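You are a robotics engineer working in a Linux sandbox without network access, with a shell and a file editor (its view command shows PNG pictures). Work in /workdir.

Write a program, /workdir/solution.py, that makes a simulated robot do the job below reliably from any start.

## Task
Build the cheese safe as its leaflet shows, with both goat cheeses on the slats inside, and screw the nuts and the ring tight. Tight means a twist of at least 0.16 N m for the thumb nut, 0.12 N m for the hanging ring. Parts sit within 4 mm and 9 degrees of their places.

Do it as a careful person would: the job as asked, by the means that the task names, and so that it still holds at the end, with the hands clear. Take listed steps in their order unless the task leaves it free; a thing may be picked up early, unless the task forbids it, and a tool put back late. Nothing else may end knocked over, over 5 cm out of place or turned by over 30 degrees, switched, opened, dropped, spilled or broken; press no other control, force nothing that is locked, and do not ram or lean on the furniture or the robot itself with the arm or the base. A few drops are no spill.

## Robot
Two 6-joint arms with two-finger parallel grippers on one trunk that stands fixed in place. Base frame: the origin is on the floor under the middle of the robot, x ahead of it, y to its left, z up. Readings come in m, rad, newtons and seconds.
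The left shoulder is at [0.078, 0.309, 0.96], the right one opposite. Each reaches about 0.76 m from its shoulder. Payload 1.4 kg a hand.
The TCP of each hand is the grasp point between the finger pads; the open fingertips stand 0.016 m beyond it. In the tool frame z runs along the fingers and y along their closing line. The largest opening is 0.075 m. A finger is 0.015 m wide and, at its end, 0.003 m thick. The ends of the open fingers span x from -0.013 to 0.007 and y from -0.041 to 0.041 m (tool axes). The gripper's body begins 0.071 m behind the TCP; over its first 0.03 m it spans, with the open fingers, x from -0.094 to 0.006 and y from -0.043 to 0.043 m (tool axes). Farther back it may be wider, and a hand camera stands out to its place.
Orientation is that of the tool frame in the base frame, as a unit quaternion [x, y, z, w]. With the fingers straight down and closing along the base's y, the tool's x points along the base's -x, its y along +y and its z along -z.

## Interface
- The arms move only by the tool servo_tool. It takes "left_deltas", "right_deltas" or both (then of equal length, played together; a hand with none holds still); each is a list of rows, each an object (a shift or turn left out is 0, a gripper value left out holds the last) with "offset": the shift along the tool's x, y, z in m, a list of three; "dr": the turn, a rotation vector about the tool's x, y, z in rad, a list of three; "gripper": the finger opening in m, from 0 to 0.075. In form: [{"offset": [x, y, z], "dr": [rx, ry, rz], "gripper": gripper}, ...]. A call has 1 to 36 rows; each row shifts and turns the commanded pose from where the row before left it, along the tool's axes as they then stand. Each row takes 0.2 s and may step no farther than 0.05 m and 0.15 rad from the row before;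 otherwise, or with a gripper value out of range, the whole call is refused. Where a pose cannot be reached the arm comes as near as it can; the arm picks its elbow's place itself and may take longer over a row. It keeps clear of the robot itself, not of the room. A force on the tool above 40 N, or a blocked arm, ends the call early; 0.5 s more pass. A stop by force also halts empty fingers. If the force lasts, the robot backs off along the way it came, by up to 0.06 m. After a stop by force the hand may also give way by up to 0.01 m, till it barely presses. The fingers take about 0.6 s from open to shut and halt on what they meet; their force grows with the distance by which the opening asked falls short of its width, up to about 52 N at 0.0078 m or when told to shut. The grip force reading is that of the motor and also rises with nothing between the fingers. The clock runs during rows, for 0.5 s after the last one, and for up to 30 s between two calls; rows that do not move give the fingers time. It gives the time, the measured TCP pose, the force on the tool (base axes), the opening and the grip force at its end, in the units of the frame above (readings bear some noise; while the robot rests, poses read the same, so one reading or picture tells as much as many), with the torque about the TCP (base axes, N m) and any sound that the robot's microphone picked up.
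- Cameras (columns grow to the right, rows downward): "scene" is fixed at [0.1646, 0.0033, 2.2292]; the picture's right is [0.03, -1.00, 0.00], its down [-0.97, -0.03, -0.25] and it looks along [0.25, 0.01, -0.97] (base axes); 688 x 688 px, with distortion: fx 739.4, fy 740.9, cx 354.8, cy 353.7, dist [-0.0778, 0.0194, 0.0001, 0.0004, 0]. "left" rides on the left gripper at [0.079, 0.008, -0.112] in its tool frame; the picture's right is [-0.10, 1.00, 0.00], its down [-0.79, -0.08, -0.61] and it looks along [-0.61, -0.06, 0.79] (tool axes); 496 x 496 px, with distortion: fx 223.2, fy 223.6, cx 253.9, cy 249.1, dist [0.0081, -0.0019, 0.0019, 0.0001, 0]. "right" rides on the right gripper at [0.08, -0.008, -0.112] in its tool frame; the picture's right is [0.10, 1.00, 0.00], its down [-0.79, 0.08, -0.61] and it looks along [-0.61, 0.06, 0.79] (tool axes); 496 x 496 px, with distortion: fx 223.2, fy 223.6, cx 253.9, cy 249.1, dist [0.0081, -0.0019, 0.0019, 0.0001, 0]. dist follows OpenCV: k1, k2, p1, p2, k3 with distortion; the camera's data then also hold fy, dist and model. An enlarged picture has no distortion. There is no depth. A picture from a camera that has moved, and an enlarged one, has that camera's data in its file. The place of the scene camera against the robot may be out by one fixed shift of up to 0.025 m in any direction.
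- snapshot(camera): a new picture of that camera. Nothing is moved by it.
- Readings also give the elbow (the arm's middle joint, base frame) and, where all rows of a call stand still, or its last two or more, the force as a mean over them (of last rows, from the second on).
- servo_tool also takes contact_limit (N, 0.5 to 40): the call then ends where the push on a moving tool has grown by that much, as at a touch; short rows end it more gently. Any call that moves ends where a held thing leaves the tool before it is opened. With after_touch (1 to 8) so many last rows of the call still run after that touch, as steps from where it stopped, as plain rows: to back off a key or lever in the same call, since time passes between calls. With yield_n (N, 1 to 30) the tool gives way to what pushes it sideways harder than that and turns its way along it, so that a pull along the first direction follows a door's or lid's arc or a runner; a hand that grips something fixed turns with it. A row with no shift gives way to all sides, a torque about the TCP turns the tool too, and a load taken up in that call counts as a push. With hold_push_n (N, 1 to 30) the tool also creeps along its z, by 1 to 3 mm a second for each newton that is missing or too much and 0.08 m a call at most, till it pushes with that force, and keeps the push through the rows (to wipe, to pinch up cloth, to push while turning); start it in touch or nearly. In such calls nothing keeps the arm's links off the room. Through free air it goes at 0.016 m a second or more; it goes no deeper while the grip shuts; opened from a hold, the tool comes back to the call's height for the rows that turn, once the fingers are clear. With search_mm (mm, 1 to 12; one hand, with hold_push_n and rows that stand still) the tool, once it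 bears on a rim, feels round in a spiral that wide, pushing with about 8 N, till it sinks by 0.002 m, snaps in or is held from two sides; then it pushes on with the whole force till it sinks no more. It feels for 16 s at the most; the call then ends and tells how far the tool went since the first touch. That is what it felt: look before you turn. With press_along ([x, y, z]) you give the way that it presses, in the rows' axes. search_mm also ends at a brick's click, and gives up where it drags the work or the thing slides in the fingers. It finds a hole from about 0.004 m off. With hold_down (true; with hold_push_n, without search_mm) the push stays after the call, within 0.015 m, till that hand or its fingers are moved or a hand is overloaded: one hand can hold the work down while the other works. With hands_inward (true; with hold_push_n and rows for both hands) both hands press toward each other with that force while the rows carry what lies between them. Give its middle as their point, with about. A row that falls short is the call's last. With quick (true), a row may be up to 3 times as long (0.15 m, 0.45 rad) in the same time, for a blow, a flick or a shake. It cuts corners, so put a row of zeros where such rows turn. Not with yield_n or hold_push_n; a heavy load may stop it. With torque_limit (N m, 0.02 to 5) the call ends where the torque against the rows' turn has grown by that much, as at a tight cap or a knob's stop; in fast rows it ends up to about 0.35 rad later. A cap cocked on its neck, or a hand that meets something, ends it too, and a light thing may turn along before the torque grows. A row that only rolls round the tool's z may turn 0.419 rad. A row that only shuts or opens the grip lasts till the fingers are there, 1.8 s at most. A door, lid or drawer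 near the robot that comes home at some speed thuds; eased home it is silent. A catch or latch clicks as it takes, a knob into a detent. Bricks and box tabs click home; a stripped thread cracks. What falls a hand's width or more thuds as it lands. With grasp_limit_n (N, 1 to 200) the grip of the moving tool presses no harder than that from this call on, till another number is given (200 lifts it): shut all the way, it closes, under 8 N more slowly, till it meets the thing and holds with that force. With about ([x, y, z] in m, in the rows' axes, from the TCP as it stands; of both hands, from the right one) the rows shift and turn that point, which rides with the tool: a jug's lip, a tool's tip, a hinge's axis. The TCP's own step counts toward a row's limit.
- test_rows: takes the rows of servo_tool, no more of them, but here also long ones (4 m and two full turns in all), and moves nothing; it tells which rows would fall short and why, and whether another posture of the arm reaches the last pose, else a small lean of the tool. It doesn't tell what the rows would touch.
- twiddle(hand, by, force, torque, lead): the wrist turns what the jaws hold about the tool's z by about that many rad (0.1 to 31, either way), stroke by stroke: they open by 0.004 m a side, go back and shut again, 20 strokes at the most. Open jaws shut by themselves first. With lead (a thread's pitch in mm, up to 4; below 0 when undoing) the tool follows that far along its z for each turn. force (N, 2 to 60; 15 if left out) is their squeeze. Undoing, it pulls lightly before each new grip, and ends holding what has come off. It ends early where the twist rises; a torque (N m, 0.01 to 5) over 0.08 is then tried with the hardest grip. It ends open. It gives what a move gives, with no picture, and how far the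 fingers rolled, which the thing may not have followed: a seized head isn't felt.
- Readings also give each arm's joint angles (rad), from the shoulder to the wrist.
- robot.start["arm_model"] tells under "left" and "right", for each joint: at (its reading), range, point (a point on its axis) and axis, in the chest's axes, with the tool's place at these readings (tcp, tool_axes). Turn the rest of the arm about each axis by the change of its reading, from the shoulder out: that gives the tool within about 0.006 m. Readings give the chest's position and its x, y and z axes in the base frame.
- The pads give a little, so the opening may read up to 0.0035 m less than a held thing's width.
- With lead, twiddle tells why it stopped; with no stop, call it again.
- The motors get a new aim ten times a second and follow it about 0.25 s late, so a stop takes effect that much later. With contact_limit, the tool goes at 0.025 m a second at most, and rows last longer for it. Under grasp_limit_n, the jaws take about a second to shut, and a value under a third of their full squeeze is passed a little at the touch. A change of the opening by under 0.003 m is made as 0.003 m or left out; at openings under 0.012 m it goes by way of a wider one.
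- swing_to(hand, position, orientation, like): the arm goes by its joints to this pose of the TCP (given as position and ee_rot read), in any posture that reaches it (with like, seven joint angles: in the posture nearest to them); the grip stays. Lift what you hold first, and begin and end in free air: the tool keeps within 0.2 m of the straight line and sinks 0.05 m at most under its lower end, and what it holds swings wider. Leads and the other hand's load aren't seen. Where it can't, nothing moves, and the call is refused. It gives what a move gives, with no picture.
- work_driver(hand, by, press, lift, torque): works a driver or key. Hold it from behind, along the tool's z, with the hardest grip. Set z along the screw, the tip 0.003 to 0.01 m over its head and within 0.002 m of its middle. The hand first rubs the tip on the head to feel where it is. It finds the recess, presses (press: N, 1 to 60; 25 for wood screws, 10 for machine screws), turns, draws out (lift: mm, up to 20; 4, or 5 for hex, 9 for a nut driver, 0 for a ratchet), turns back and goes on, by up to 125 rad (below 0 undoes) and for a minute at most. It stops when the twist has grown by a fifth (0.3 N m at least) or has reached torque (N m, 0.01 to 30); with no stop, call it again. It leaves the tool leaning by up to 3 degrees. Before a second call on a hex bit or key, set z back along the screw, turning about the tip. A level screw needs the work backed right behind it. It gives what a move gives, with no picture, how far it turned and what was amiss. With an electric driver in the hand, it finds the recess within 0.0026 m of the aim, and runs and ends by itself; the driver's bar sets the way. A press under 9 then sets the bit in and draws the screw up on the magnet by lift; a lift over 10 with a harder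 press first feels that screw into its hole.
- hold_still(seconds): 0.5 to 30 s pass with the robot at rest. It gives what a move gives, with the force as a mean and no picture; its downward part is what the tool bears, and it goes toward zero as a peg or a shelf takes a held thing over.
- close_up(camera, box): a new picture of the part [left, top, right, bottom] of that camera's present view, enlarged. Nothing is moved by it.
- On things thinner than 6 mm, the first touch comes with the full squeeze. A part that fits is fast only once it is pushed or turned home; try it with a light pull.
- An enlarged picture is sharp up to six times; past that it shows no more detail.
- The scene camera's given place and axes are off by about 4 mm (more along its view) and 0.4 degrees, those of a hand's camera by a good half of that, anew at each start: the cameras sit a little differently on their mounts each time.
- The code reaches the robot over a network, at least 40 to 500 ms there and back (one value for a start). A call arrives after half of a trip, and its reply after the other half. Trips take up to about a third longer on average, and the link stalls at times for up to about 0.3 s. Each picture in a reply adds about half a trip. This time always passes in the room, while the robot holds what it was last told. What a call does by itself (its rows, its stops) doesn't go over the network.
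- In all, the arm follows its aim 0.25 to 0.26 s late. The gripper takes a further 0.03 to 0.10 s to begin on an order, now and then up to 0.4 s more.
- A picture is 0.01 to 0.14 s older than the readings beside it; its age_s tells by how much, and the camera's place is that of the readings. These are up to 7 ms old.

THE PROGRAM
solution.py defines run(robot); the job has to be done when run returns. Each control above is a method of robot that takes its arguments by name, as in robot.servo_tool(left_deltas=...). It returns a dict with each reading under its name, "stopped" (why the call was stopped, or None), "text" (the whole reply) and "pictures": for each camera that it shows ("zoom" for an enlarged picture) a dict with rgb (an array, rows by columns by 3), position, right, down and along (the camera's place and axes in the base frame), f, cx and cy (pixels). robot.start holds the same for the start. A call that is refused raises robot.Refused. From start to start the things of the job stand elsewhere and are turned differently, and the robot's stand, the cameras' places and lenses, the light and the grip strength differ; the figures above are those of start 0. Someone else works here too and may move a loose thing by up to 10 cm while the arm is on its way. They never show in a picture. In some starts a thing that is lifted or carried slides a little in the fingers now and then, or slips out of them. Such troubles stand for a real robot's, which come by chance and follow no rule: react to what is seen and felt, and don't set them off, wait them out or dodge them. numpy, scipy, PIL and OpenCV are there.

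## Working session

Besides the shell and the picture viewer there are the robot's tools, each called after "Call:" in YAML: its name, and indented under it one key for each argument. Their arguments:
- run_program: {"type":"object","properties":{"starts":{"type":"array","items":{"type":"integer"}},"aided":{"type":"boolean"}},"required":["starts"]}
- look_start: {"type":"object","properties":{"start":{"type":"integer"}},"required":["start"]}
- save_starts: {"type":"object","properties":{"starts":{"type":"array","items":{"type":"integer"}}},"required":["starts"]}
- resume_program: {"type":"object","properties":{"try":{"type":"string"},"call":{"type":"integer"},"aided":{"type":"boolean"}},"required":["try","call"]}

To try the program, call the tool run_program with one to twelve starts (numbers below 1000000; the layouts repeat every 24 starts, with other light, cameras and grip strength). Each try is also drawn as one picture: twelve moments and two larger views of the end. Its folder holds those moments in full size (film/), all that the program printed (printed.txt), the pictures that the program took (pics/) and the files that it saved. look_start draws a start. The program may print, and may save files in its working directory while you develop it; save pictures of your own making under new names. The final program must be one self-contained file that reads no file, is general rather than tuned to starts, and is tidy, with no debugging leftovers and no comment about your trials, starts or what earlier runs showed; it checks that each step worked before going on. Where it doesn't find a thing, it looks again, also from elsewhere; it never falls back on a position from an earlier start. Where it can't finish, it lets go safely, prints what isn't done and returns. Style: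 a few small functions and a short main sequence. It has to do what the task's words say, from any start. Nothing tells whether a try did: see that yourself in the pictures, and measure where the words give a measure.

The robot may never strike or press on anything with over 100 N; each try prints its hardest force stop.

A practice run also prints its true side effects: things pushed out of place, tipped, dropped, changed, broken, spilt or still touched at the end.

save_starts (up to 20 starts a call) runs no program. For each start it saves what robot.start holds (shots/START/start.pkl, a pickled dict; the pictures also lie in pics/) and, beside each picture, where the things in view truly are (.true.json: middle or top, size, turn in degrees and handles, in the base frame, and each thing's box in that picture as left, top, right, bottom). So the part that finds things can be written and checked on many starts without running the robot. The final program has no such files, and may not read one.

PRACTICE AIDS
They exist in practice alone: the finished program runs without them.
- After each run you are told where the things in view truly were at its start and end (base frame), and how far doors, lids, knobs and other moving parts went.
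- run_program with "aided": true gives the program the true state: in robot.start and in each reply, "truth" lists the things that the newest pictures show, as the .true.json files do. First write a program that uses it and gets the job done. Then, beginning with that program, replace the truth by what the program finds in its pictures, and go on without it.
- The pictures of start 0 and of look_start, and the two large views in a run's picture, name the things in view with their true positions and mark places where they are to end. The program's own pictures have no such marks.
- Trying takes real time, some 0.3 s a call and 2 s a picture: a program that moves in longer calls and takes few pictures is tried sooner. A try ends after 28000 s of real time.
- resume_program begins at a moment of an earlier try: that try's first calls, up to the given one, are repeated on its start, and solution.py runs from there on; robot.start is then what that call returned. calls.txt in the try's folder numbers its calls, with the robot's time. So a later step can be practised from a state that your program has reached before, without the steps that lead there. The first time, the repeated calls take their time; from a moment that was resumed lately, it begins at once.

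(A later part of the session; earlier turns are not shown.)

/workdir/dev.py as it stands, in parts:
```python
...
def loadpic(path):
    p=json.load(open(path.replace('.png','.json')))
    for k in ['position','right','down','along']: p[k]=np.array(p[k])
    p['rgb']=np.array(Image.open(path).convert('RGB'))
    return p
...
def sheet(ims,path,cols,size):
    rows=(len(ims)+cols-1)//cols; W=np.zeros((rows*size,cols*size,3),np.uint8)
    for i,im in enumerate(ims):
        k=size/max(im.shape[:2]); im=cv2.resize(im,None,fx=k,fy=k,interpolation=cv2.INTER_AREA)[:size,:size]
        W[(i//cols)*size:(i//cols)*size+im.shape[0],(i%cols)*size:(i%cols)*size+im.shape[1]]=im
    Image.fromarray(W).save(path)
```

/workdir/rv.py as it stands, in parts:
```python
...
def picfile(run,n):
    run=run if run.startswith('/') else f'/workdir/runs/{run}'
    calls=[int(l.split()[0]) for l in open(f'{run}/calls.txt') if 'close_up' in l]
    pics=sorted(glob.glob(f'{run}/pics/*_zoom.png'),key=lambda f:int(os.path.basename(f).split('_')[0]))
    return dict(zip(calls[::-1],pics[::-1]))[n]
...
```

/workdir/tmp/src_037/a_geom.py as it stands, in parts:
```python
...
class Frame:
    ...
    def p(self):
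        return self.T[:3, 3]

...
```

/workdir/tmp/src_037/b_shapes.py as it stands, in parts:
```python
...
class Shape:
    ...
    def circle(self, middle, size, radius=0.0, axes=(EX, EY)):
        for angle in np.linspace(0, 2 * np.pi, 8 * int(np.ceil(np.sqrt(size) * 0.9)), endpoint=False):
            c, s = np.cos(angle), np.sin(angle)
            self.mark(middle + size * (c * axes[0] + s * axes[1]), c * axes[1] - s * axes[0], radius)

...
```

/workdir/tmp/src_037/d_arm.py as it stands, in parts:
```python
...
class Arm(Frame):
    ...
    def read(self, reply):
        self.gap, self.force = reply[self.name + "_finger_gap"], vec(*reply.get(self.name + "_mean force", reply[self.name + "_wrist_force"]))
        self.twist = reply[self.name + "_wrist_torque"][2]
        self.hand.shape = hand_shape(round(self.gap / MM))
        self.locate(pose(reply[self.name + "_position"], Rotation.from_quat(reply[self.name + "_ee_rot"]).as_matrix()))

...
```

View /workdir/tmp/a.png

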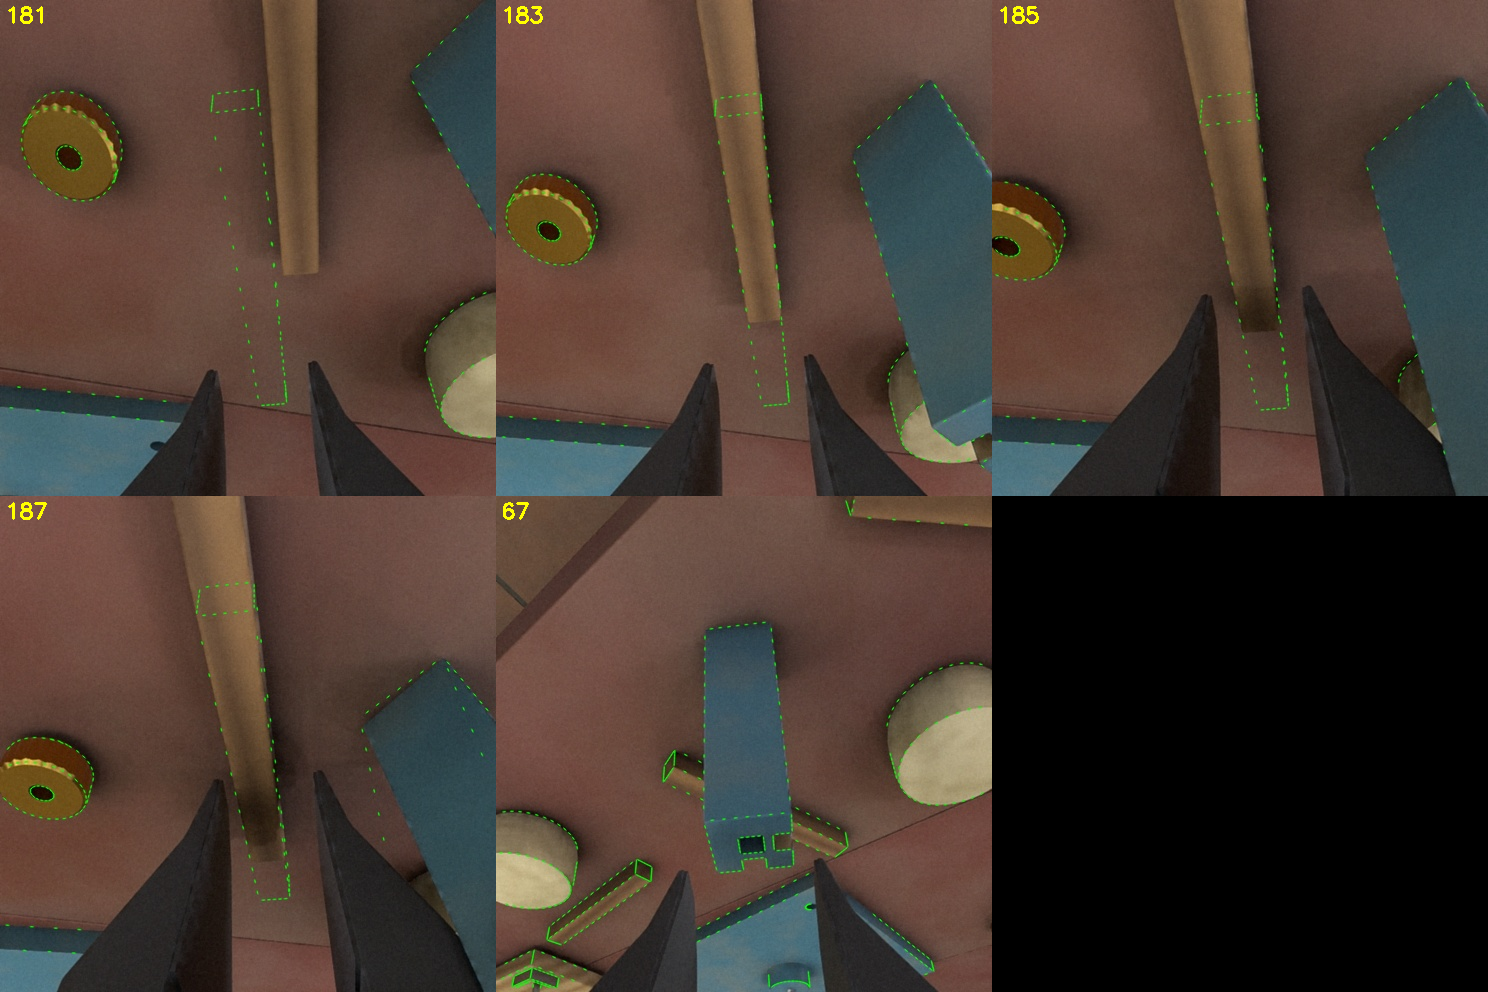

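```bash
cd /workdir; export OMP_NUM_THREADS=1 OPENBLAS_NUM_THREADS=1; cat tmp/t36.py; python3 tmp/t36.py 3 037_start177:1058 037_start177:1059 037_start177:1061 037_start177:1062 037_start177:1064 037_start177:1065; awk '$1>=1102 && $1<=1200' runs/037_start177/log.txt | grep -v "look r+l panel [0-9.]*$\|confirm\|look .* panel [-0-9.]*$" | cut -c1-200 | head -50
```

```text
exec(open('/workdir/rv.py').read())
ims=[]
for a in sys.argv[2:]:
    r,n=a.split(':'); r=os.path.basename(glob.glob(f'/workdir/runs/{r}')[0])
    ims.append(loadpic(picfile(r,int(n)))['rgb'])
sheet(ims,'/workdir/tmp/a.png',int(sys.argv[1]),496)
1102 t2251 r3752 sent r16 F[-8 -1 16] g5.3 
1104 t2251 r3755 look r+l panel 1.05 base 1.12
1104 t2251 r3757 look r+l panel 0.83 base 1.17
1104 t2251 r3797 relocated panel 0.997 1.05 0.872 0.884 0.695 0.624 0.821 0.66 0.507 0.476 0.641 0.52 0.513 0.412 0.491 0.482 0.414 0.241 0.791 1 0.997 0.99 0.546 0.664 0.724 0.725
1106 t2251 r3846 look r+l panel 1.06 base 1.14
1106 t2251 r3846 trouble Failed('the panel is not where it should be')
1107 t2287 r3852 sent r8 F[ 0  0 -2] g5.2 
1109 t2287 r3879 relocated panel 1.53 1.15 0.971 0.961 1.27 0.596 1.04 0.572 0.733 0.38 0.678 0.591 0.624 0.275 0.947 0.665 0.554 0.329 1.19 0.821 1.56 0.877 0.793 0.52 1.21 0.616
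1110 t2315 r3891 sent l22 F[-1  2  2] g37.2 
1111 t2319 r3894 sent r18 F[-4  0 -1] g5.2 
1112 t2319 r3896 look s base 1.40 post 1.32 post 1.34 post 1.04 post 1.06 cheese 1.73 slat 1.59 slat 1.30
1113 t2319 r3898 look s roof 1.78
1113 t2319 r3898 look s roof 1.77
1114 t2319 r3900 look s nut -1.00
1115 t2319 r3901 look s nut 1.79
1115 t2319 r3901 look s nut 1.62
1116 t2319 r3902 look s nut 1.66
1116 t2319 r3903 look s nut 1.56
1117 t2319 r3904 look s ring 1.79
1117 t2319 r3904 look s ring 1.79
1118 t2319 r3906 gone panel [ 619.9 -444.9  743.5]
1121 t2319 r3913 relocated panel 0.584 0.58 0.57 0.279 0.549 0.298 0.46 0.46 0.461 0.325 0.448 0.426 0.653 0.642 0.677 0.579 0.626 0.611 0.673 0.721 0.64 0.58 0.701 0.635
1122 t2333 r3916 sent r3 F[ 5 -1  1] g5.2 
1124 t2333 r3920 find nut 0.29
1125 t2333 r3922 find nut 0.25
1126 t2333 r3925 find nut 0.25
1127 t2333 r3926 find panel 0.33
1128 t2333 r3928 find panel 0.32
1129 t2333 r3929 find panel 0.29
1130 t2348 r3933 sent l49 F[ 4 -2  2] g37.2 
1131 t2351 r3935 sent l49 F[-4  4  0] g37.2 
1133 t2351 r3937 look l+s nut 0.38
1133 t2351 r3937 look l+s nut 0.33
1133 t2351 r3937 look l+s nut 0.27
1133 t2351 r3938 look l+s nut 0.08
1133 t2351 r3938 look l+s nut 0.12
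1133 t2351 r3938 look l+s nut 0.17
1133 t2351 r3938 look l+s nut 0.27
1133 t2351 r3939 look l+s nut 0.08
1133 t2351 r3939 look l+s nut 0.21
1133 t2351 r3939 look l+s nut 0.35
1133 t2351 r3939 look l+s nut 0.17
1133 t2351 r3940 look l+s nut 0.11
1133 t2351 r3940 look l+s nut 0.17
1133 t2351 r3940 look l+s nut 0.25
1133 t2351 r3940 look l+s nut 0.20
1133 t2351 r3941 look l+s nut 0.45
1133 t2351 r3941 look l+s nut 0.14
1133 t2351 r3941 look l+s nut 0.33
1133 t2351 r3941 look l+s nut 0.23
```

View /workdir/tmp/a.png

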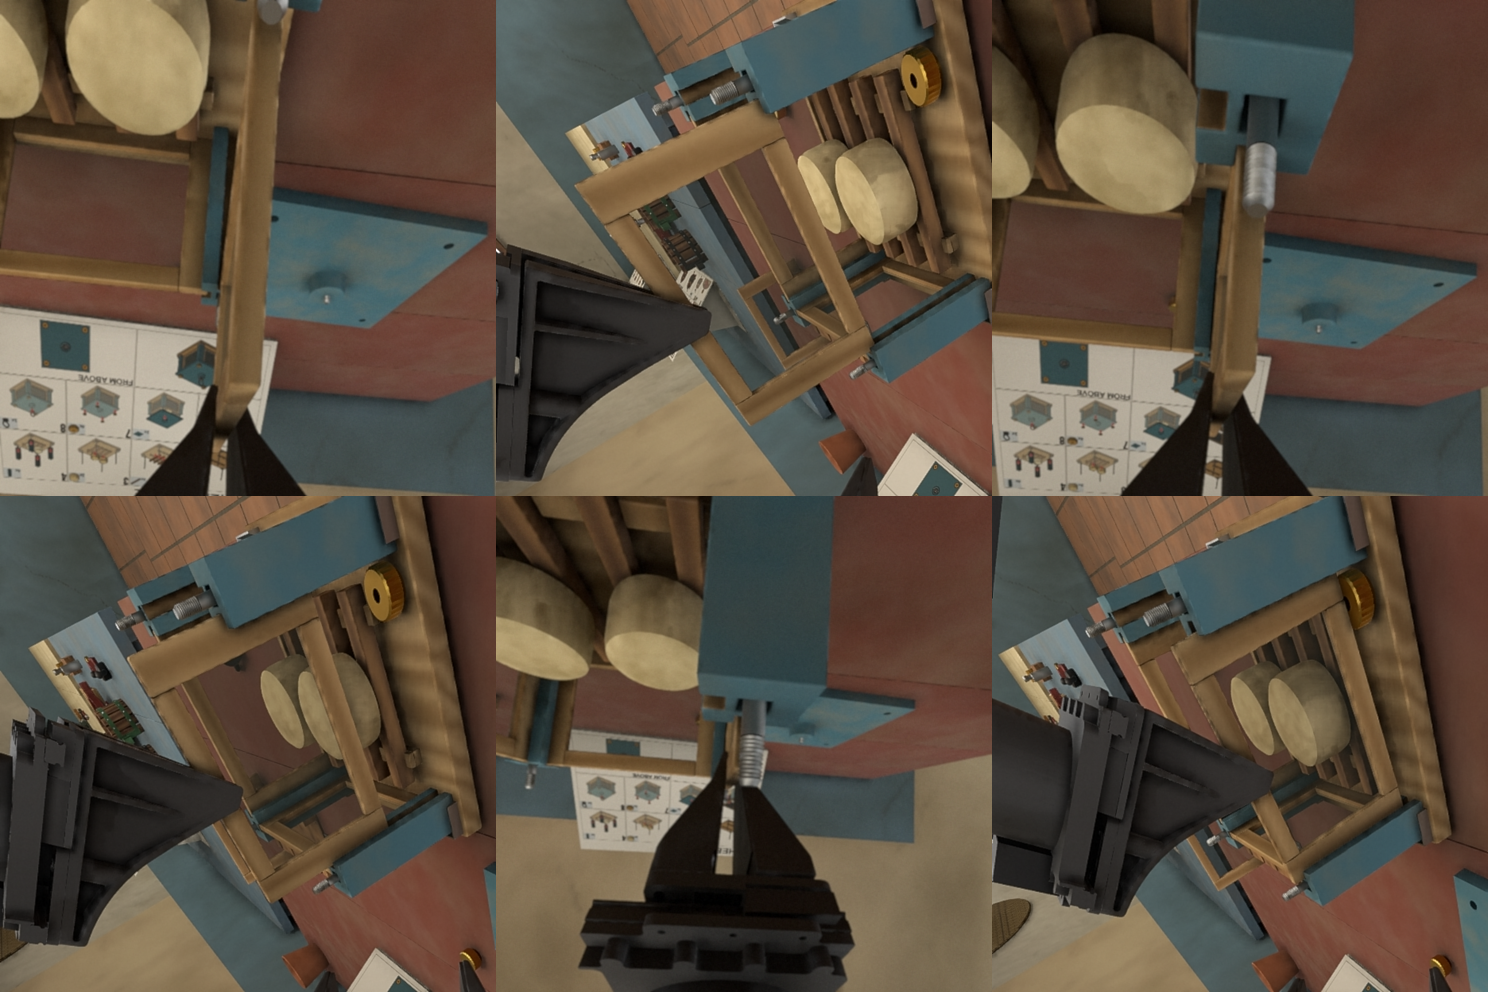

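```bash
cd /workdir; grep -n "trouble\|leg \|thud\|step \|gone\|rake" runs/037_start177/log.txt | cut -d: -f2- | awk '$1<=1110' | cut -c1-130 | head -90; cat src/m_fetch.py src/k_base.py
```

```text
36 t85 r174 step first_survey ['slat']
36 t85 r174 step surveyed []
36 t85 r177 leg nut right False 1.6 pitch 0 0
52 t114 r207 step bring_base ['slat']
83 t166 r284 step bring_base ['slat']
83 t166 r284 step bring_base ['slat']
83 t166 r299 trouble Failed('no way to get at a nut')
110 t189 r368 trouble Failed('no way to get at a nut')
131 t189 r454 trouble Failed('no way to get at a nut')
152 t189 r531 leg cheese left False 0.9 pitch 0 0
167 t277 r561 step bring_base ['slat']
167 t277 r563 leg post left False 0.2 pitch 22 22
182 t302 r590 step bring_base ['slat']
182 t302 r600 leg nut right False 1.6 pitch 0 0
192 t328 r615 trouble Failed('the nut has slipped out')
245 t438 r864 step bring_base ['slat']
245 t438 r864 step bring_base ['slat']
245 t438 r878 leg nut right False 1.1 pitch 4 0
249 t450 r888 trouble Failed('the nut is not where it should be')
270 t459 r964 gone nut [361.3 -39.5 848.4]
360 t672 r1468 leg slat right True 25 pitch 52 52
383 t717 r1516 held leg slat right 1.2 False 0.004
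487 t950 r1983 step fetch_awkward ['slat']
487 t950 r1997 leg slat right True 15.7 pitch 45 45
506 t992 r2035 held leg slat right 1.6 False 0
603 t1188 r2371 step fetch_awkward ['slat']
603 t1188 r2375 step fetch_awkward ['slat']
603 t1188 r2375 step laid out [415.  -10.8 740.3]
603 t1188 r2379 leg slat left True 1.5 pitch 0 0
646 t1255 r2458 step build ['slat']
646 t1255 r2460 leg slat left True 1.6 pitch 7 7
674 t1307 r2517 step build ['slat']
674 t1307 r2519 leg slat left True 2 pitch 22 22
694 t1349 r2557 step build ['slat']
694 t1349 r2557 leg slat left True 2 pitch 22 22
716 t1391 r2592 step build ['cheese']
716 t1391 r2595 leg cheese left True 0.9 pitch 1 0
726 t1416 r2607 trouble Failed('the cheese has slipped out')
772 t1534 r2760 leg cheese left True 1 pitch 0 0
791 t1591 r2847 step build ['cheese']
791 t1591 r2849 leg cheese right True 1 pitch 0 0
814 t1665 r2956 step build ['post']
814 t1665 r2956 leg post left True 0.2 pitch 30 30
850 t1728 r3014 step build ['post']
850 t1728 r3014 leg post right True 0.3 pitch 30 30
888 t1798 r3083 step build ['post']
888 t1798 r3084 leg post right True 0.2 pitch 30 30
938 t1873 r3166 step build ['post']
938 t1873 r3166 leg post right True 0.2 pitch 30 30
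976 t1941 r3242 step build ['panel']
976 t1941 r3242 leg panel right True 0.6 pitch 52 52
1004 t1988 r3308 step build ['panel']
1004 t1988 r3309 leg panel right True 0.3 pitch 37 37
1032 t2045 r3370 step build ['panel']
1032 t2045 r3370 leg panel right True 0.3 pitch 45 45
1106 t2251 r3846 trouble Failed('the panel is not where it should be')

# ---------------------------------------------------------------- fetching parts that are hard to get at

def far_out(cell, T):
    return min(np.linalg.norm((T[:3, 3] - arm.shoulder)[:2]) for arm in cell.arms)


def is_awkward(cell, part, T, base):
    """Whether no hand could well take a part at this pose when its turn comes, with the safe at the pose base."""
    T = shifted(T, 7 * MM * EX * (far_out(cell, T) > 0.6))
    later = list(SEATS)[list(SEATS).index(part.kind) + 1:]
    things = [body for body in cell.things if body.kind in ("rack", "leaflet") or body.kind == "panel" and "panel" in later]
    safe = Body("base", base, shape=None if "post" in later else WHOLE_SAFE)
    return Spot(cell, part, T).check(things + [safe]).cost.min() > 5


def awkward_parts(cell, base):
    return [part for part in on_the_table(cell) if is_awkward(cell, part, part.T, base)]


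def blockers(cell, part):
    """The loose parts that keep the hands from this one, the worst first."""
    def cost_without(gone):
        return Spot(cell, part, part.T).check([body for body in cell.things if body not in gone]).cost.min()

    near = [other for other in on_the_table(cell) if other is not part and np.linalg.norm(other.p - part.p) < 0.2]
    return sorted(near, key=lambda other: (cost_without([other]), np.linalg.norm(other.p - part.p))) if cost_without(near) < 5 < cost_without([]) else []


def rough_leg(cell, post):
    """The carry of a standing post to a free place by a pinch at its very top, from any side."""
    places = [carry(post.T, post.shape.middle), *free_places(cell, post)]
    source, *rests = [Spot(cell, post, flat(*place[:2]), 0.012, turns=yaws(48), pinches=grips("peg")) for place in places]
    chain, _ = cheapest_chain([source], [], rests)
    leg = chain and leg_between(cell, *chain, [])
    if leg:
        leg.width = 26 * MM
    return leg


def sweeps(cell, part, slat):
    """Spots at which a slat lies behind a part, ready to push it to where it can be taken or at least nearer; each with its push."""
    middle, corners = carry(part.T, part.shape.middle), carry(part.T, part.shape.corners)
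    others, spots = [body for body in cell.things if body is not part and body is not slat], []
    for heading, offset in itertools.product(np.arange(0, 360, 10) * DEG, (-0.042, 0.042)):
        way = rotation(heading * EZ) @ EX
        start = flat(*(middle - (((middle - corners) @ way).max() + 13 * MM) * way)[:2], heading + np.pi / 2, TABLE_Z + 3 * MM) @ pose(offset * EX)
        for length in (0.04, 0.07, 0.1):
            push, end = (length + 7 * MM) * way, shifted(part.T, length * way)
            spot, last = Spot(cell, slat, start, 0.025), Spot(cell, slat, shifted(start, push), 0.025)
            swept = [(shape, np.array([shifted(T, share * push) for share in np.linspace(0, 1, 8)])) for shape, T in ((slat.shape, start), (part.shape, part.T))]
            if (spot.rough + last.rough).min() == np.inf or end[0, 3] < cell.edge + 0.025 or min(gaps(*sweep, others).min() for sweep in swept) < 4 * MM:
                break
            gain = far_out(cell, part.T) - far_out(cell, end)
            rest = min(Spot(cell, part, end).check().cost.min(), 10 - 100 * gain if gain > 0.015 and far_out(cell, end) > 0.65 else np.inf)
            if rest < 10:
                spot.check().costs += last.check().costs + 20 * length + 2 * rest
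                spot.push = push
                spots.append(spot)
    return spots


def rake(cell, part):
    """Pushes a part towards where a hand can take it, with the side of a slat."""
    slats = [slat for slat in cell.loose("slat") if slat is not part]
    spots = sweeps(cell, part, slats[0]) if slats else []
    leg = spots and first_leg(cell, slats, spots)
    if not leg:
        raise Failed(f"no way to get at a {part.kind}")
    arm, slat, start = leg.arm, leg.part, shifted(leg.target, -part.p)
    take(cell, leg)
    if leg.goal is None:
        return set_down(cell, arm, leg.target)
    look = functools.partial(cell.expect, [arm.camera, cell.scene], [slat, part])
    cell.park(cell.other(arm))
    come_down(cell, arm, lambda: shifted(start, part.p) @ inverse(slat.local), 0.025, None, look, spread(2, 1))
    cell.slide(arm, shifted(arm.T, spots[leg.goal].push), 0.2)
    cell.belief.put(part, shifted(part.T, spots[leg.goal].push * 0.9), None, on_table(8, 8))
    draw_back(cell, arm, 0.03)
    empty_hands(cell)
    take_stock(cell)


def fetch(cell, parts):
    """One step that brings one of these parts to a better place: by a proper grip, a rough one, by making room, or with a rake."""
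    part = parts[RANDOM.integers(len(parts))]
    if leg := aside_leg(cell, part, cell.base.T):
        take(cell, leg)
        set_down(cell, leg.arm, leg.target)
    elif others := blockers(cell, part):
        put_aside(cell, others, cell.base.T)
    elif leg := part.kind == "post" and abs(part.T[2, 2]) > 0.95 and rough_leg(cell, part):
        take(cell, leg)
        check_load(cell, leg.arm)
        empty_hands(cell)
    else:
        rake(cell, part)


def fetch_awkward(cell):
    """Works on a part that would be hard to get at later. Tells whether there is none."""
    empty_hands(cell)
    if parts := awkward_parts(cell, cell.base.T):
        fetch(cell, parts)
    return not parts

# ---------------------------------------------------------------- bringing the base within reach

def work_place(cell, y):
    """The arms reach over the safe only when it stands near the table's edge."""
    yaw = yaw_of(cell.base.T)
    return flat(max(cell.edge + 0.097, min(cell.base.p[0], 0.41)), np.clip(y, -0.22, 0.12), yaw - wrap(yaw, np.pi))


def on_the_table(cell):
    return [part for kind in SEATS if kind != "panel" for part in cell.loose(kind)]


def in_the_way(cell, goal):
    poses = np.array([between(cell.base.T, goal, share) for share in np.linspace(0, 1, 12)])
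    return [part for part in on_the_table(cell) if gaps(cell.base.shape, poses[1:], [part]).min() < 0.008]


def aside_leg(cell, part, base):
    """The carry to a free place from which a part can later be fitted."""
    return first_leg(cell, [part], [Spot(cell, part, base @ seat, ABOVE[part.kind]) for seat in SEATS[part.kind]], direct=False)


def put_aside(cell, parts, base):
    """Moves one of these parts to a free place."""
    for part in parts:
        if leg := aside_leg(cell, part, base):
            take(cell, leg)
            return set_down(cell, leg.arm, leg.target)
    raise Failed("no way to clear the ground")


def rod_holds(cell, goal):
    """For each arm, a hold on the near rod on its side that lasts all the way to the goal."""
    choices = []
    for arm in cell.arms:
        rod = max(CORNERS, key=lambda corner: cell.base.T[:3, :3] @ corner @ (-1, arm.side, 0)) * 78.1 * MM + 0.112 * EZ
        tools = np.array([heading_pose(carry(cell.base.T, rod), -arm.side * heading * DEG, pitch * DEG) @ pose(-6 * MM * EZ)
                          for heading in range(25, 80, 8) for pitch in range(0, 60, 6)])
        holds = inverse(cell.base.T) @ tools
        ways = arm.posture(np.array([shifted(tools, HOVER * EZ), tools, goal @ holds]))
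        off_middle = (arm.side * (tools[:, 1, :3] @ hand_shape(32).corners.T + tools[:, 1, 3:] - cell.base.p[1])).min(1)
        cost = tightness(leeway(ways).min(0), 0.15) + 0.5 * (1 + tools[:, 2, 2]) + 2 * np.exp(-off_middle / 0.012)
        for postures in ways[1:]:
            cost += tightness(clearance(arm, postures, [body for body in cell.things if body is not cell.base] + cell.trunk, hand_shape(32)), 6 * MM)
        if not np.isfinite(cost.min()):
            raise Failed("no way to take hold of the base")
        choices.append(holds[cost.argmin()])
    return choices


def drag_base(cell, goal):
    """Slides the base along the table by its two near rods."""
    base, holds = cell.base, dict(zip(cell.arms, rod_holds(cell, goal)))
    cell.make_room(cell.arms[0], [base.T @ holds[cell.arms[0]]])
    for arm, hold in holds.items():
        look = functools.partial(cell.expect, [arm.camera], [base])
        cell.jostle(base)
        come_down(cell, arm, lambda: base.T @ hold, HOVER, 0.032, look, spread(3, 4))
        line_up(cell, arm, lambda: base.T @ hold, look, spread(1.2, 3), 2)
    cell.send({arm: [dict(gripper=0.0), {}] for arm in holds}, grasp_limit_n=200)
    if min(arm.gap for arm in holds) < 2 * MM:
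        raise Failed("the fingers missed a rod")
    for _ in range(3):
        start, count = base.T, int(np.abs(difference(base.T, goal) / spread(12, 3)).max()) + 1
        ways = {arm: [between(start, goal, k / count) @ inverse(start) @ arm.T for k in range(1, count + 1)] for arm in holds}
        stopped = cell.send({arm: arm.rows(arm.posture(np.array(way))) + [{}, {}] for arm, way in ways.items()})
        middles = [(arm.T @ inverse(hold))[:2, 3] for arm, hold in holds.items()]
        cell.belief.put(base, flat(*np.mean(middles, 0), yaw_of(start if stopped else goal)), None, on_table(5, 2))
        cell.expect([arm.camera for arm in holds] + [cell.scene], [base])
        trace("dragged", difference(goal, base.T) / spread(1, 1))
        if stopped or np.linalg.norm(base.p - goal[:3, 3]) < 4 * MM:
            break
    cell.send({arm: [dict(gripper=0.022)] for arm in holds})
    cell.jostle(base)
    for arm in holds:
        draw_back(cell, arm, 0.05)


def bring_base(cell, y):
    """Clears the way and slides the base to the work place. Tells whether it stands there."""
    empty_hands(cell)
    goal = work_place(cell, y)
    cell.kept_free = [Body("room", shifted(goal, 0.1 * EX), shape=KEPT_FREE)]
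    if cell.base.p[0] < max(goal[0, 3] + 0.008, 0.44) and np.abs(difference(cell.base.T, goal) / spread(35, 10)).max() < 1:
        return True
    if parts := in_the_way(cell, goal):
        put_aside(cell, parts, goal)
    else:
        drag_base(cell, goal)
    return False
```

```bash
cd /workdir; awk '$1>=182 && $1<=300' runs/037_start177/log.txt | grep -v "look [a-z+]* nut [-0-9.]*$\|look s [a-z]* [-0-9.]*$" | cut -c1-200 | head -70; export OMP_NUM_THREADS=1;  python3 tmp/t36.py 4 037_start177:188 037_start177:190 037_start177:191 037_start177:247 037_start177:248 037_start177:249
```

```text
182 t302 r588 look l post 1.60
182 t302 r590 look l post 1.60
182 t302 r590 step bring_base ['slat']
182 t302 r600 leg nut right False 1.6 pitch 0 0
183 t309 r602 sent l14 F[-1  1  0] g37.1 
184 t317 r604 sent r34 F[-3 -3  1] g39.2 
185 t317 r607 way round 1.47 1.19
185 t317 r607 line up [-0.4 -2.7  2.1  0.4  0.1 -0.5]
186 t320 r608 sent r5 F[0 0 1] g39.2 
187 t320 r610 way round 1.37 0.989
187 t320 r610 line up [ 0.  -1.7  2.4  0.4  0.1 -0.1]
188 t322 r610 sent r3 F[-1 -1  0] g39.2 
189 t322 r611 way round 1.33 1.05
189 t322 r611 line up [-0.2 -1.3  0.7  0.5  0.   0.1]
190 t324 r612 sent r2 F[1 2 1] g22.4 
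191 t325 r613 sent r5 F[ 0  1 -2] g22.4 
192 t328 r615 sent r37 F[0 1 0] g0.0 stopped in row 6 (right hand): the held thing left the tool; the commanded pose is now the measured one
192 t328 r615 trouble Failed('the nut has slipped out')
193 t329 r616 sent r1 F[0 0 0] g12.0 
194 t331 r616 sent r5 F[ 0  0 -1] g12.0 
195 t338 r618 sent r28 F[-1 -2  2] g12.0 
217 t338 r725 relocated nut 1.63 0.79 1.51 0.763 0.593 0.774 0.938 0.714 0.958 0.826 0.864 0.664 0.813 0.74 0.823 0.816 0.936 0.765 0.894 0.735 1.33 0
218 t371 r728 sent r29 F[-1 -1  0] g12.0 
220 t371 r793 relocated nut 1.26 1.25 1.25 1.2 0.891 0.754 0.959 0.821 0.911 0.849 0.937 0.921 0.923 0.823 0.97 0.926 0.803 0.847 0.808 0.832 1.13 1.11
221 t393 r798 sent r29 F[ 0 -2  1] g12.0 
222 t399 r801 sent l25 F[-1  1  1] g32.2 
223 t399 r805 look l base 1.40
223 t399 r810 look l base 1.47
223 t399 r810 shifted base
223 t399 r810 line up [-3.2 -0.9 -2.5  0.   0.2 -0.2]
224 t403 r811 sent l3 F[-2  2 -1] g32.2 
225 t403 r815 look l base 1.45
225 t403 r815 line up [-1.3 -0.7 -1.9 -0.  -0.1 -0.2]
226 t405 r816 sent l4 F[0 0 1] g32.2 
227 t405 r821 look l base 1.49
227 t405 r821 line up [-1.6 -2.8 -1.2  0.2 -0.1 -0.1]
228 t408 r821 sent l3 F[-1  2  0] g32.2 
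229 t408 r826 look l base 1.51
229 t408 r826 line up [-1.6 -2.7 -1.1  0.2 -0.1 -0.1]
230 t411 r827 sent l3 F[ 1 -1  0] g32.2 
231 t417 r828 sent r27 F[0 1 0] g32.0 
232 t417 r832 look r base 1.38
232 t417 r836 look r base 1.39
232 t417 r836 line up [ 2.  -2.9  1.2  0.1  0.  -0.1]
233 t420 r837 sent r5 F[0 0 1] g32.0 
234 t420 r840 look r base 1.33
234 t420 r840 line up [ 1.9 -1.1  2.5  0.  -0.  -0.1]
235 t423 r840 sent r3 F[-1  0  1] g32.0 
236 t423 r844 look r base 1.34
236 t423 r844 line up [ 0.8 -0.3  1.8  0.   0.  -0. ]
237 t425 r844 sent r3 F[0 1 1] g32.0 
238 t426 r845 sent l2 F[0 1 0] g5.4 r2 F[-1  0  2] g5.3 
239 t429 r848 sent l10 F[ 4 -4  0] g5.4 r10 F[-4 -2  3] g5.3 
242 t429 r861 look l+r+s base 1.50
242 t429 r861 dragged [ 0.8 -0.7 -0.1  0.1  0.2 -0.6]
243 t434 r863 sent l1 F[ 2 -2 -1] g22.4 r1 F[0 0 0] g22.3 
244 t436 r864 sent l5 F[ 0 -1 -1] g22.4 
245 t438 r864 sent r5 F[ 0  0 -1] g22.3 
245 t438 r864 step bring_base ['slat']
245 t438 r864 step bring_base ['slat']
245 t438 r878 leg nut right False 1.1 pitch 4 0
246 t446 r881 sent l24 F[ 0  0 -2] g22.4 
247 t450 r882 sent r13 F[-3 -3 -1] g39.4 
249 t450 r888 trouble Failed('the nut is not where it should be')
250 t459 r891 sent r35 F[ 0 -1  0] g39.4 
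258 t459 r924 shifted cheese
270 t459 r964 gone nut [361.3 -39.5 848.4]
272 t459 r1025 relocated nut 0.766 0.701 0.734 0.64 0.775 0.613 0.747 0.673 0.756 0.604 0.672 0.619 1.14 0.66 1.13 0.621 0.745 0.601 0.689 0.587 0.765 0.652 0 0.65 0.744 0.589 0 0.699 0 0.608 0 0.632 
273 t498 r1029 sent r27 F[1 2 1] g39.4 
275 t498 r1087 relocated nut 0.822 0.67 0.633 0.673 0.835 0.688 0.656 0.653 0.607 0.644 0.628 0.66 0.658 0.691 0.652 0.616 0.602 0.658 0.618 0.729 0.642 0.698Traceback (most recent call last):
  File "/workdir/tmp/t36.py", line 5, in <module>
    ims.append(loadpic(picfile(r,int(n)))['rgb'])
                       ~~~~~~~^^^^^^^^^^
  File "<string>", line 8, in picfile
KeyError: 188
```

View /workdir/tmp/a.png

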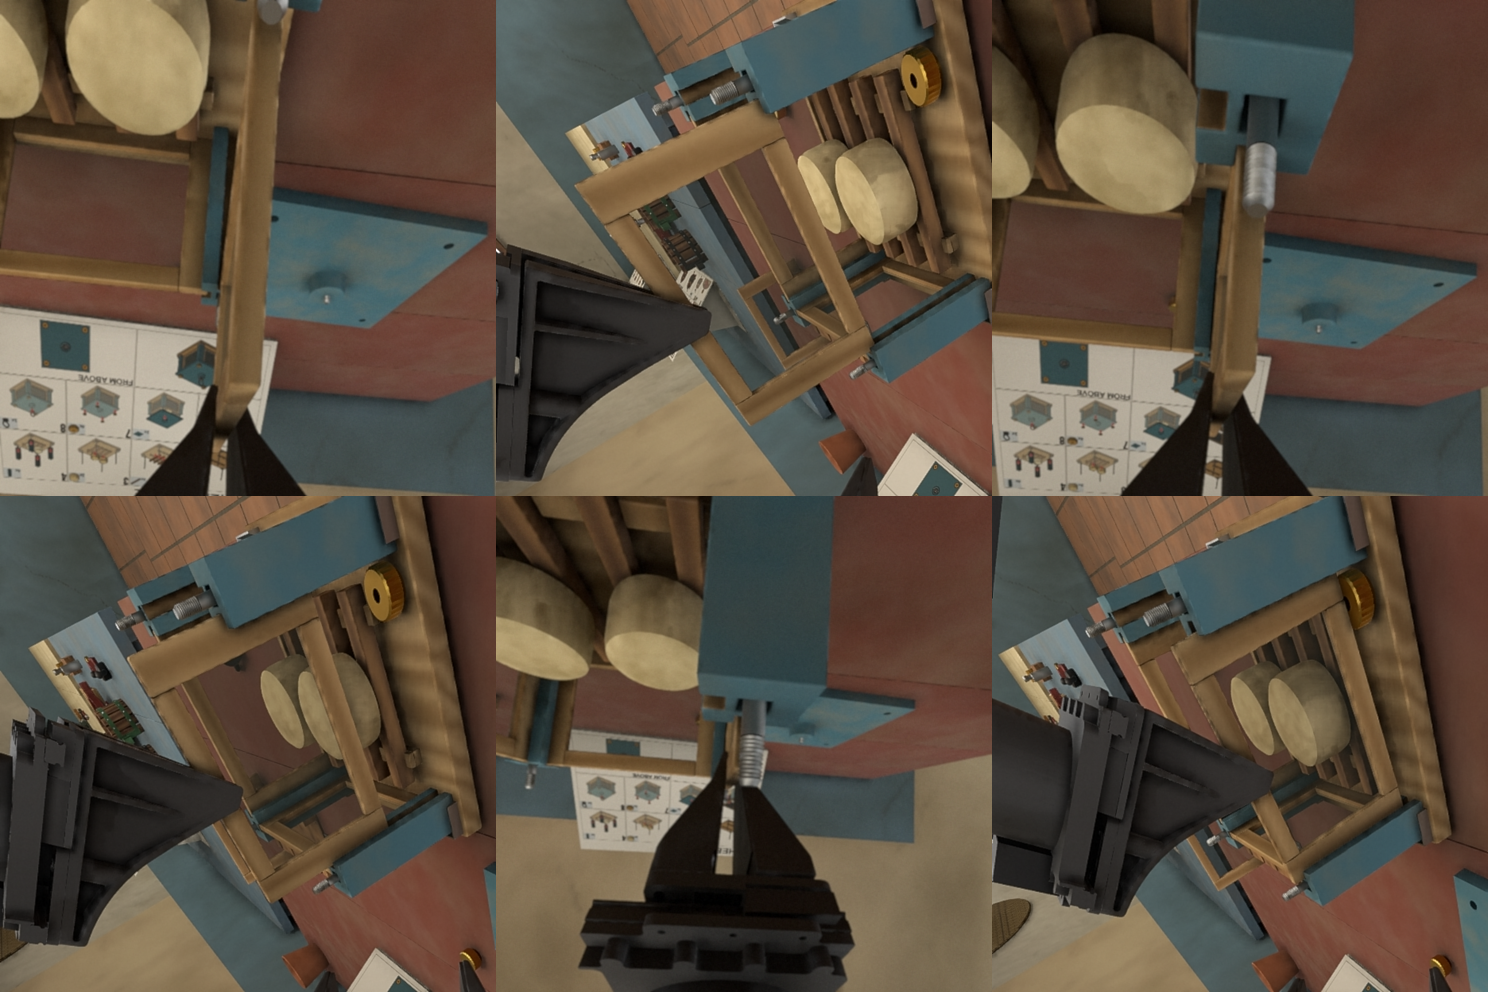

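```bash
cd /workdir; awk '$1<=110' runs/037_start191/log.txt | grep -v "look [a-z+]* nut [-0-9.]*$\|look s [a-z]* [-0-9.]*$" | cut -c1-160 | head -100; ls runs/037_start191/pics | head -60 | tr '\n' ' '; cat rv.py
```

```text
1 t6 r2 sent l28 F[-1  1  1] g74.9 
2 t10 r4 sent r17 F[-1  0 -1] g74.9 
4 t10 r13 confirm roof 1.73
4 t10 r13 find roof 0.82
5 t10 r20 confirm base 1.49
5 t10 r20 find base 0.63
6 t10 r32 confirm rack 1.61
6 t10 r32 find rack 0.63
7 t10 r38 confirm leaflet 1.67
7 t10 r38 find leaflet 0.54
8 t10 r64 confirm post 1.69
8 t10 r64 find post 0.7
9 t10 r66 confirm post 1.81
9 t10 r66 find post 0.69
10 t10 r70 confirm post 1.8
10 t10 r70 find post 0.6
11 t10 r74 confirm post 1.78
11 t10 r74 find post 0.58
12 t10 r86 confirm cheese 1.78
12 t10 r86 find cheese 0.62
13 t10 r91 confirm cheese 1.8
13 t10 r91 find cheese 0.61
14 t10 r100 confirm slat 1.71
14 t10 r100 find slat 0.57
15 t10 r103 confirm slat 1.74
15 t10 r103 find slat 0.57
16 t10 r105 confirm slat 1.61
16 t10 r105 find slat 0.53
17 t10 r109 confirm slat 1.67
17 t10 r109 find slat 0.5
18 t10 r116 confirm nut 1.6
18 t10 r116 find nut 0.65
19 t10 r118 confirm nut 1.71
19 t10 r118 find nut 0.57
20 t10 r120 confirm nut 1.46
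20 t10 r120 find nut 0.53
21 t10 r141 confirm ring 1.77
21 t10 r141 find ring 0.42
22 t40 r143 sent l21 F[-2  0  0] g74.9 
23 t40 r147 look l roof 1.77 base 1.58 cheese 1.69 cheese 1.80 nut -1.00
24 t40 r152 confirm nut 0.65
24 t40 r152 find nut 0.23
25 t45 r154 sent l10 F[0 0 0] g74.9 
26 t45 r157 look l roof 1.74 base 1.46 cheese 1.84 cheese 1.81 slat 1.79 slat 1.50 slat 1.85 nut -1.00
27 t45 r161 confirm nut 0.02
27 t45 r161 find nut 0.26
28 t45 r162 confirm nut 0.04
28 t45 r162 find nut 0.22
29 t45 r164 confirm nut 0.03
29 t45 r164 find nut 0.22
30 t51 r165 sent l14 F[-2  0  0] g74.9 
31 t51 r170 look l roof 1.87 base 1.56 rack 1.32 cheese 1.78 cheese 1.82 slat 1.43 slat 1.79 slat 1.46
32 t51 r179 confirm nut 0
32 t51 r179 find nut 0.28
33 t60 r181 sent l26 F[-1  2  2] g74.9 
34 t65 r183 sent r23 F[-2  0 -1] g74.9 
35 t65 r186 look r roof 1.76 base 1.61 rack 1.64 post -1.00 post 1.76 post 1.67 cheese 1.74 slat 1.82
36 t65 r189 confirm nut 0
36 t65 r189 find nut 0.4
37 t65 r190 confirm nut 0
37 t65 r190 find nut 0.34
38 t65 r191 confirm nut 0
38 t65 r191 find nut 0.32
39 t70 r192 sent r11 F[ 2 -1  1] g74.9 
40 t70 r195 look r base 1.63 rack 1.53 post -1.00 post -1.00 post 1.72 post 1.67 cheese 1.70 nut 1.67
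41 t70 r202 confirm nut 0.23
41 t70 r202 find nut 0.36
42 t70 r202 confirm nut 0
42 t70 r202 find nut 0.34
43 t70 r203 confirm nut 0
43 t70 r203 find nut 0.34
44 t78 r204 sent r19 F[-3 -1 -1] g74.9 
45 t78 r207 look r roof 1.76 base 1.41 cheese 1.56 cheese 1.75 slat 1.73 slat 1.46 slat 1.72
46 t78 r216 confirm nut 0
46 t78 r216 find nut 0.28
47 t78 r217 confirm nut 0.47
47 t78 r217 find nut 0.24
48 t78 r229 confirm nut 0.68
48 t78 r229 find nut 0.23
49 t90 r232 sent r30 F[ 0 -2  2] g74.9 
51 t90 r238 confirm nut 0.26
51 t90 r238 find nut 0.24
52 t98 r240 sent r26 F[0 0 0] g74.9 
53 t98 r243 look r roof 1.76 base 1.46 cheese 1.54 cheese 1.63 slat 1.73 slat 1.56 slat 1.64 slat -1.00
54 t103 r254 sent r7 F[-3 -2 -2] g74.9 
55 t103 r256 look r roof 1.79 base 1.57 cheese -1.00 cheese 1.77 slat 1.44 slat 1.51 slat 1.57 slat 1.49
56 t103 r267 confirm nut 0
56 t103 r267 find nut 0.26
57 t103 r279 confirm nut 0.63
57 t103 r279 find nut 0.26
58 t103 r281 confirm nut 0
58 t103 r281 find nut 0.26
59 t103 r282 look r roof 1.75 base 1.58 cheese -1.00 cheese 1.81 slat 1.49 slat 1.51 slat 1.59 slat 1.54
60 t103 r291 confirm nut 0
60 t103 r291 find nut 0.27
61 t103 r293 confirm nut 0
61 t103 r293 find nut 0.25
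62 t120 r295 sent l21 F[0 0 0] g74.9 
63 t120 r297 look l roof 1.81 base 1.51 rack 1.48 post -1.00 post 1.51 post 1.57 post 1.51 cheese 1.83
64 t124 r302 sent l10 F[-3  1 -1] g74.9 
000_left.json 000_left.png 000_right.json 000_right.png 000_scene.json 000_scene.png 004_zoom.json 004_zoom.png 005_zoom.json 005_zoom.png 007_zoom.json 007_zoom.png 008_zoom.json 008_zoom.png 009_zoom.json 009_zoom.png 010_zoom.json 010_zoom.png 012_zoom.json 012_zoom.png 013_zoom.json 013_zoom.png 014_zoom.json 014_zoom.png 015_zoom.json 015_zoom.png 016_zoom.json 016_zoom.png 017_zoom.json 017_zoom.png 019_zoom.json 019_zoom.png 020_zoom.json 020_zoom.png 021_zoom.json 021_zoom.png 022_zoom.json 022_zoom.png 023_zoom.json 023_zoom.png 024_zoom.json 024_zoom.png 025_zoom.json 025_zoom.png 029_zoom.json 029_zoom.png 030_zoom.json 030_zoom.png 033_zoom.json 033_zoom.png 034_zoom.json 034_zoom.png 035_zoom.json 035_zoom.png 036_zoom.json 036_zoom.png 039_zoom.json 039_zoom.png 040_zoom.json 040_zoom.png # offline access to a run: exec(open('/workdir/rv.py').read()); cell,views,subjects=reopen(run,n)
exec(open('/workdir/dev.py').read()); _t=trace; exec(open('/workdir/devhead.py').read()); trace=_t
def new_cell(run): return Cell(SimpleNamespace(start=pickle.load(open(run+'/start.pkl' if os.path.exists(run+'/start.pkl') else f'/workdir/shots/{int(run.split("start")[1])%24}/start.pkl','rb')),Refused=Failed))
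def picfile(run,n):
    run=run if run.startswith('/') else f'/workdir/runs/{run}'
    calls=[int(l.split()[0]) for l in open(f'{run}/calls.txt') if 'close_up' in l]
    pics=sorted(glob.glob(f'{run}/pics/*_zoom.png'),key=lambda f:int(os.path.basename(f).split('_')[0]))
    return dict(zip(calls[::-1],pics[::-1]))[n]
def reopen(run,n):
    run=glob.glob(f'/workdir/runs/{run}')[0]; cell=new_cell(run)
    if os.path.exists(f'{run}/dbg/pre{n}.pkl'):
        st,names,subs=pickle.load(open(f'{run}/dbg/pre{n}.pkl','rb')); load_state(cell,st)
        cams={c.name:c for c in [cell.scene]+[a.camera for a in cell.arms]}
        views=[View(loadpic(picfile(run,n-len(names)+1+k)),cams[c]) for k,c in enumerate(names)]
        return cell,views,[cell.belief.frames[k] for k in subs]
    load_state(cell,pickle.load(open(f'{run}/dbg/step{n}.pkl','rb'))); return cell,None,None
```

```bash
cd /workdir; export OMP_NUM_THREADS=1; cat > tmp/t51.py <<'E'
exec(open('/workdir/rv.py').read())
ims=[]
for n in (3,45,50,53,55,59,63):
    try: p=loadpic(picfile('037_start191',n))
    except KeyError: continue
    im=np.ascontiguousarray(p['rgb']).copy(); d=np.array([.172,-.053,.747])-p['position']; z=d@p['along']
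    u=(int(p['cx']+p['f']*(d@p['right'])/z),int(p['cy']+p['f']*(d@p['down'])/z)); print(n,u,z,im.shape)
    cv2.circle(im,u,22,(255,0,0),1); ims.append(im)
sheet(ims,'/workdir/tmp/a.png',4,496)
E
python3 tmp/t51.py
```

```text
3 (215, 429) 1.4398430700000002 (688, 688, 3)
45 (-41, -585) 0.09228954000000006 (496, 496, 3)
50 (215, 429) 1.4398430700000002 (688, 688, 3)
53 (380, 128) 0.27545327999999997 (496, 496, 3)
55 (703, 172) 0.17957338999999997 (496, 496, 3)
59 (704, 172) 0.17933487999999997 (496, 496, 3)
63 (195, 66) 0.29842302000000004 (496, 496, 3)
```

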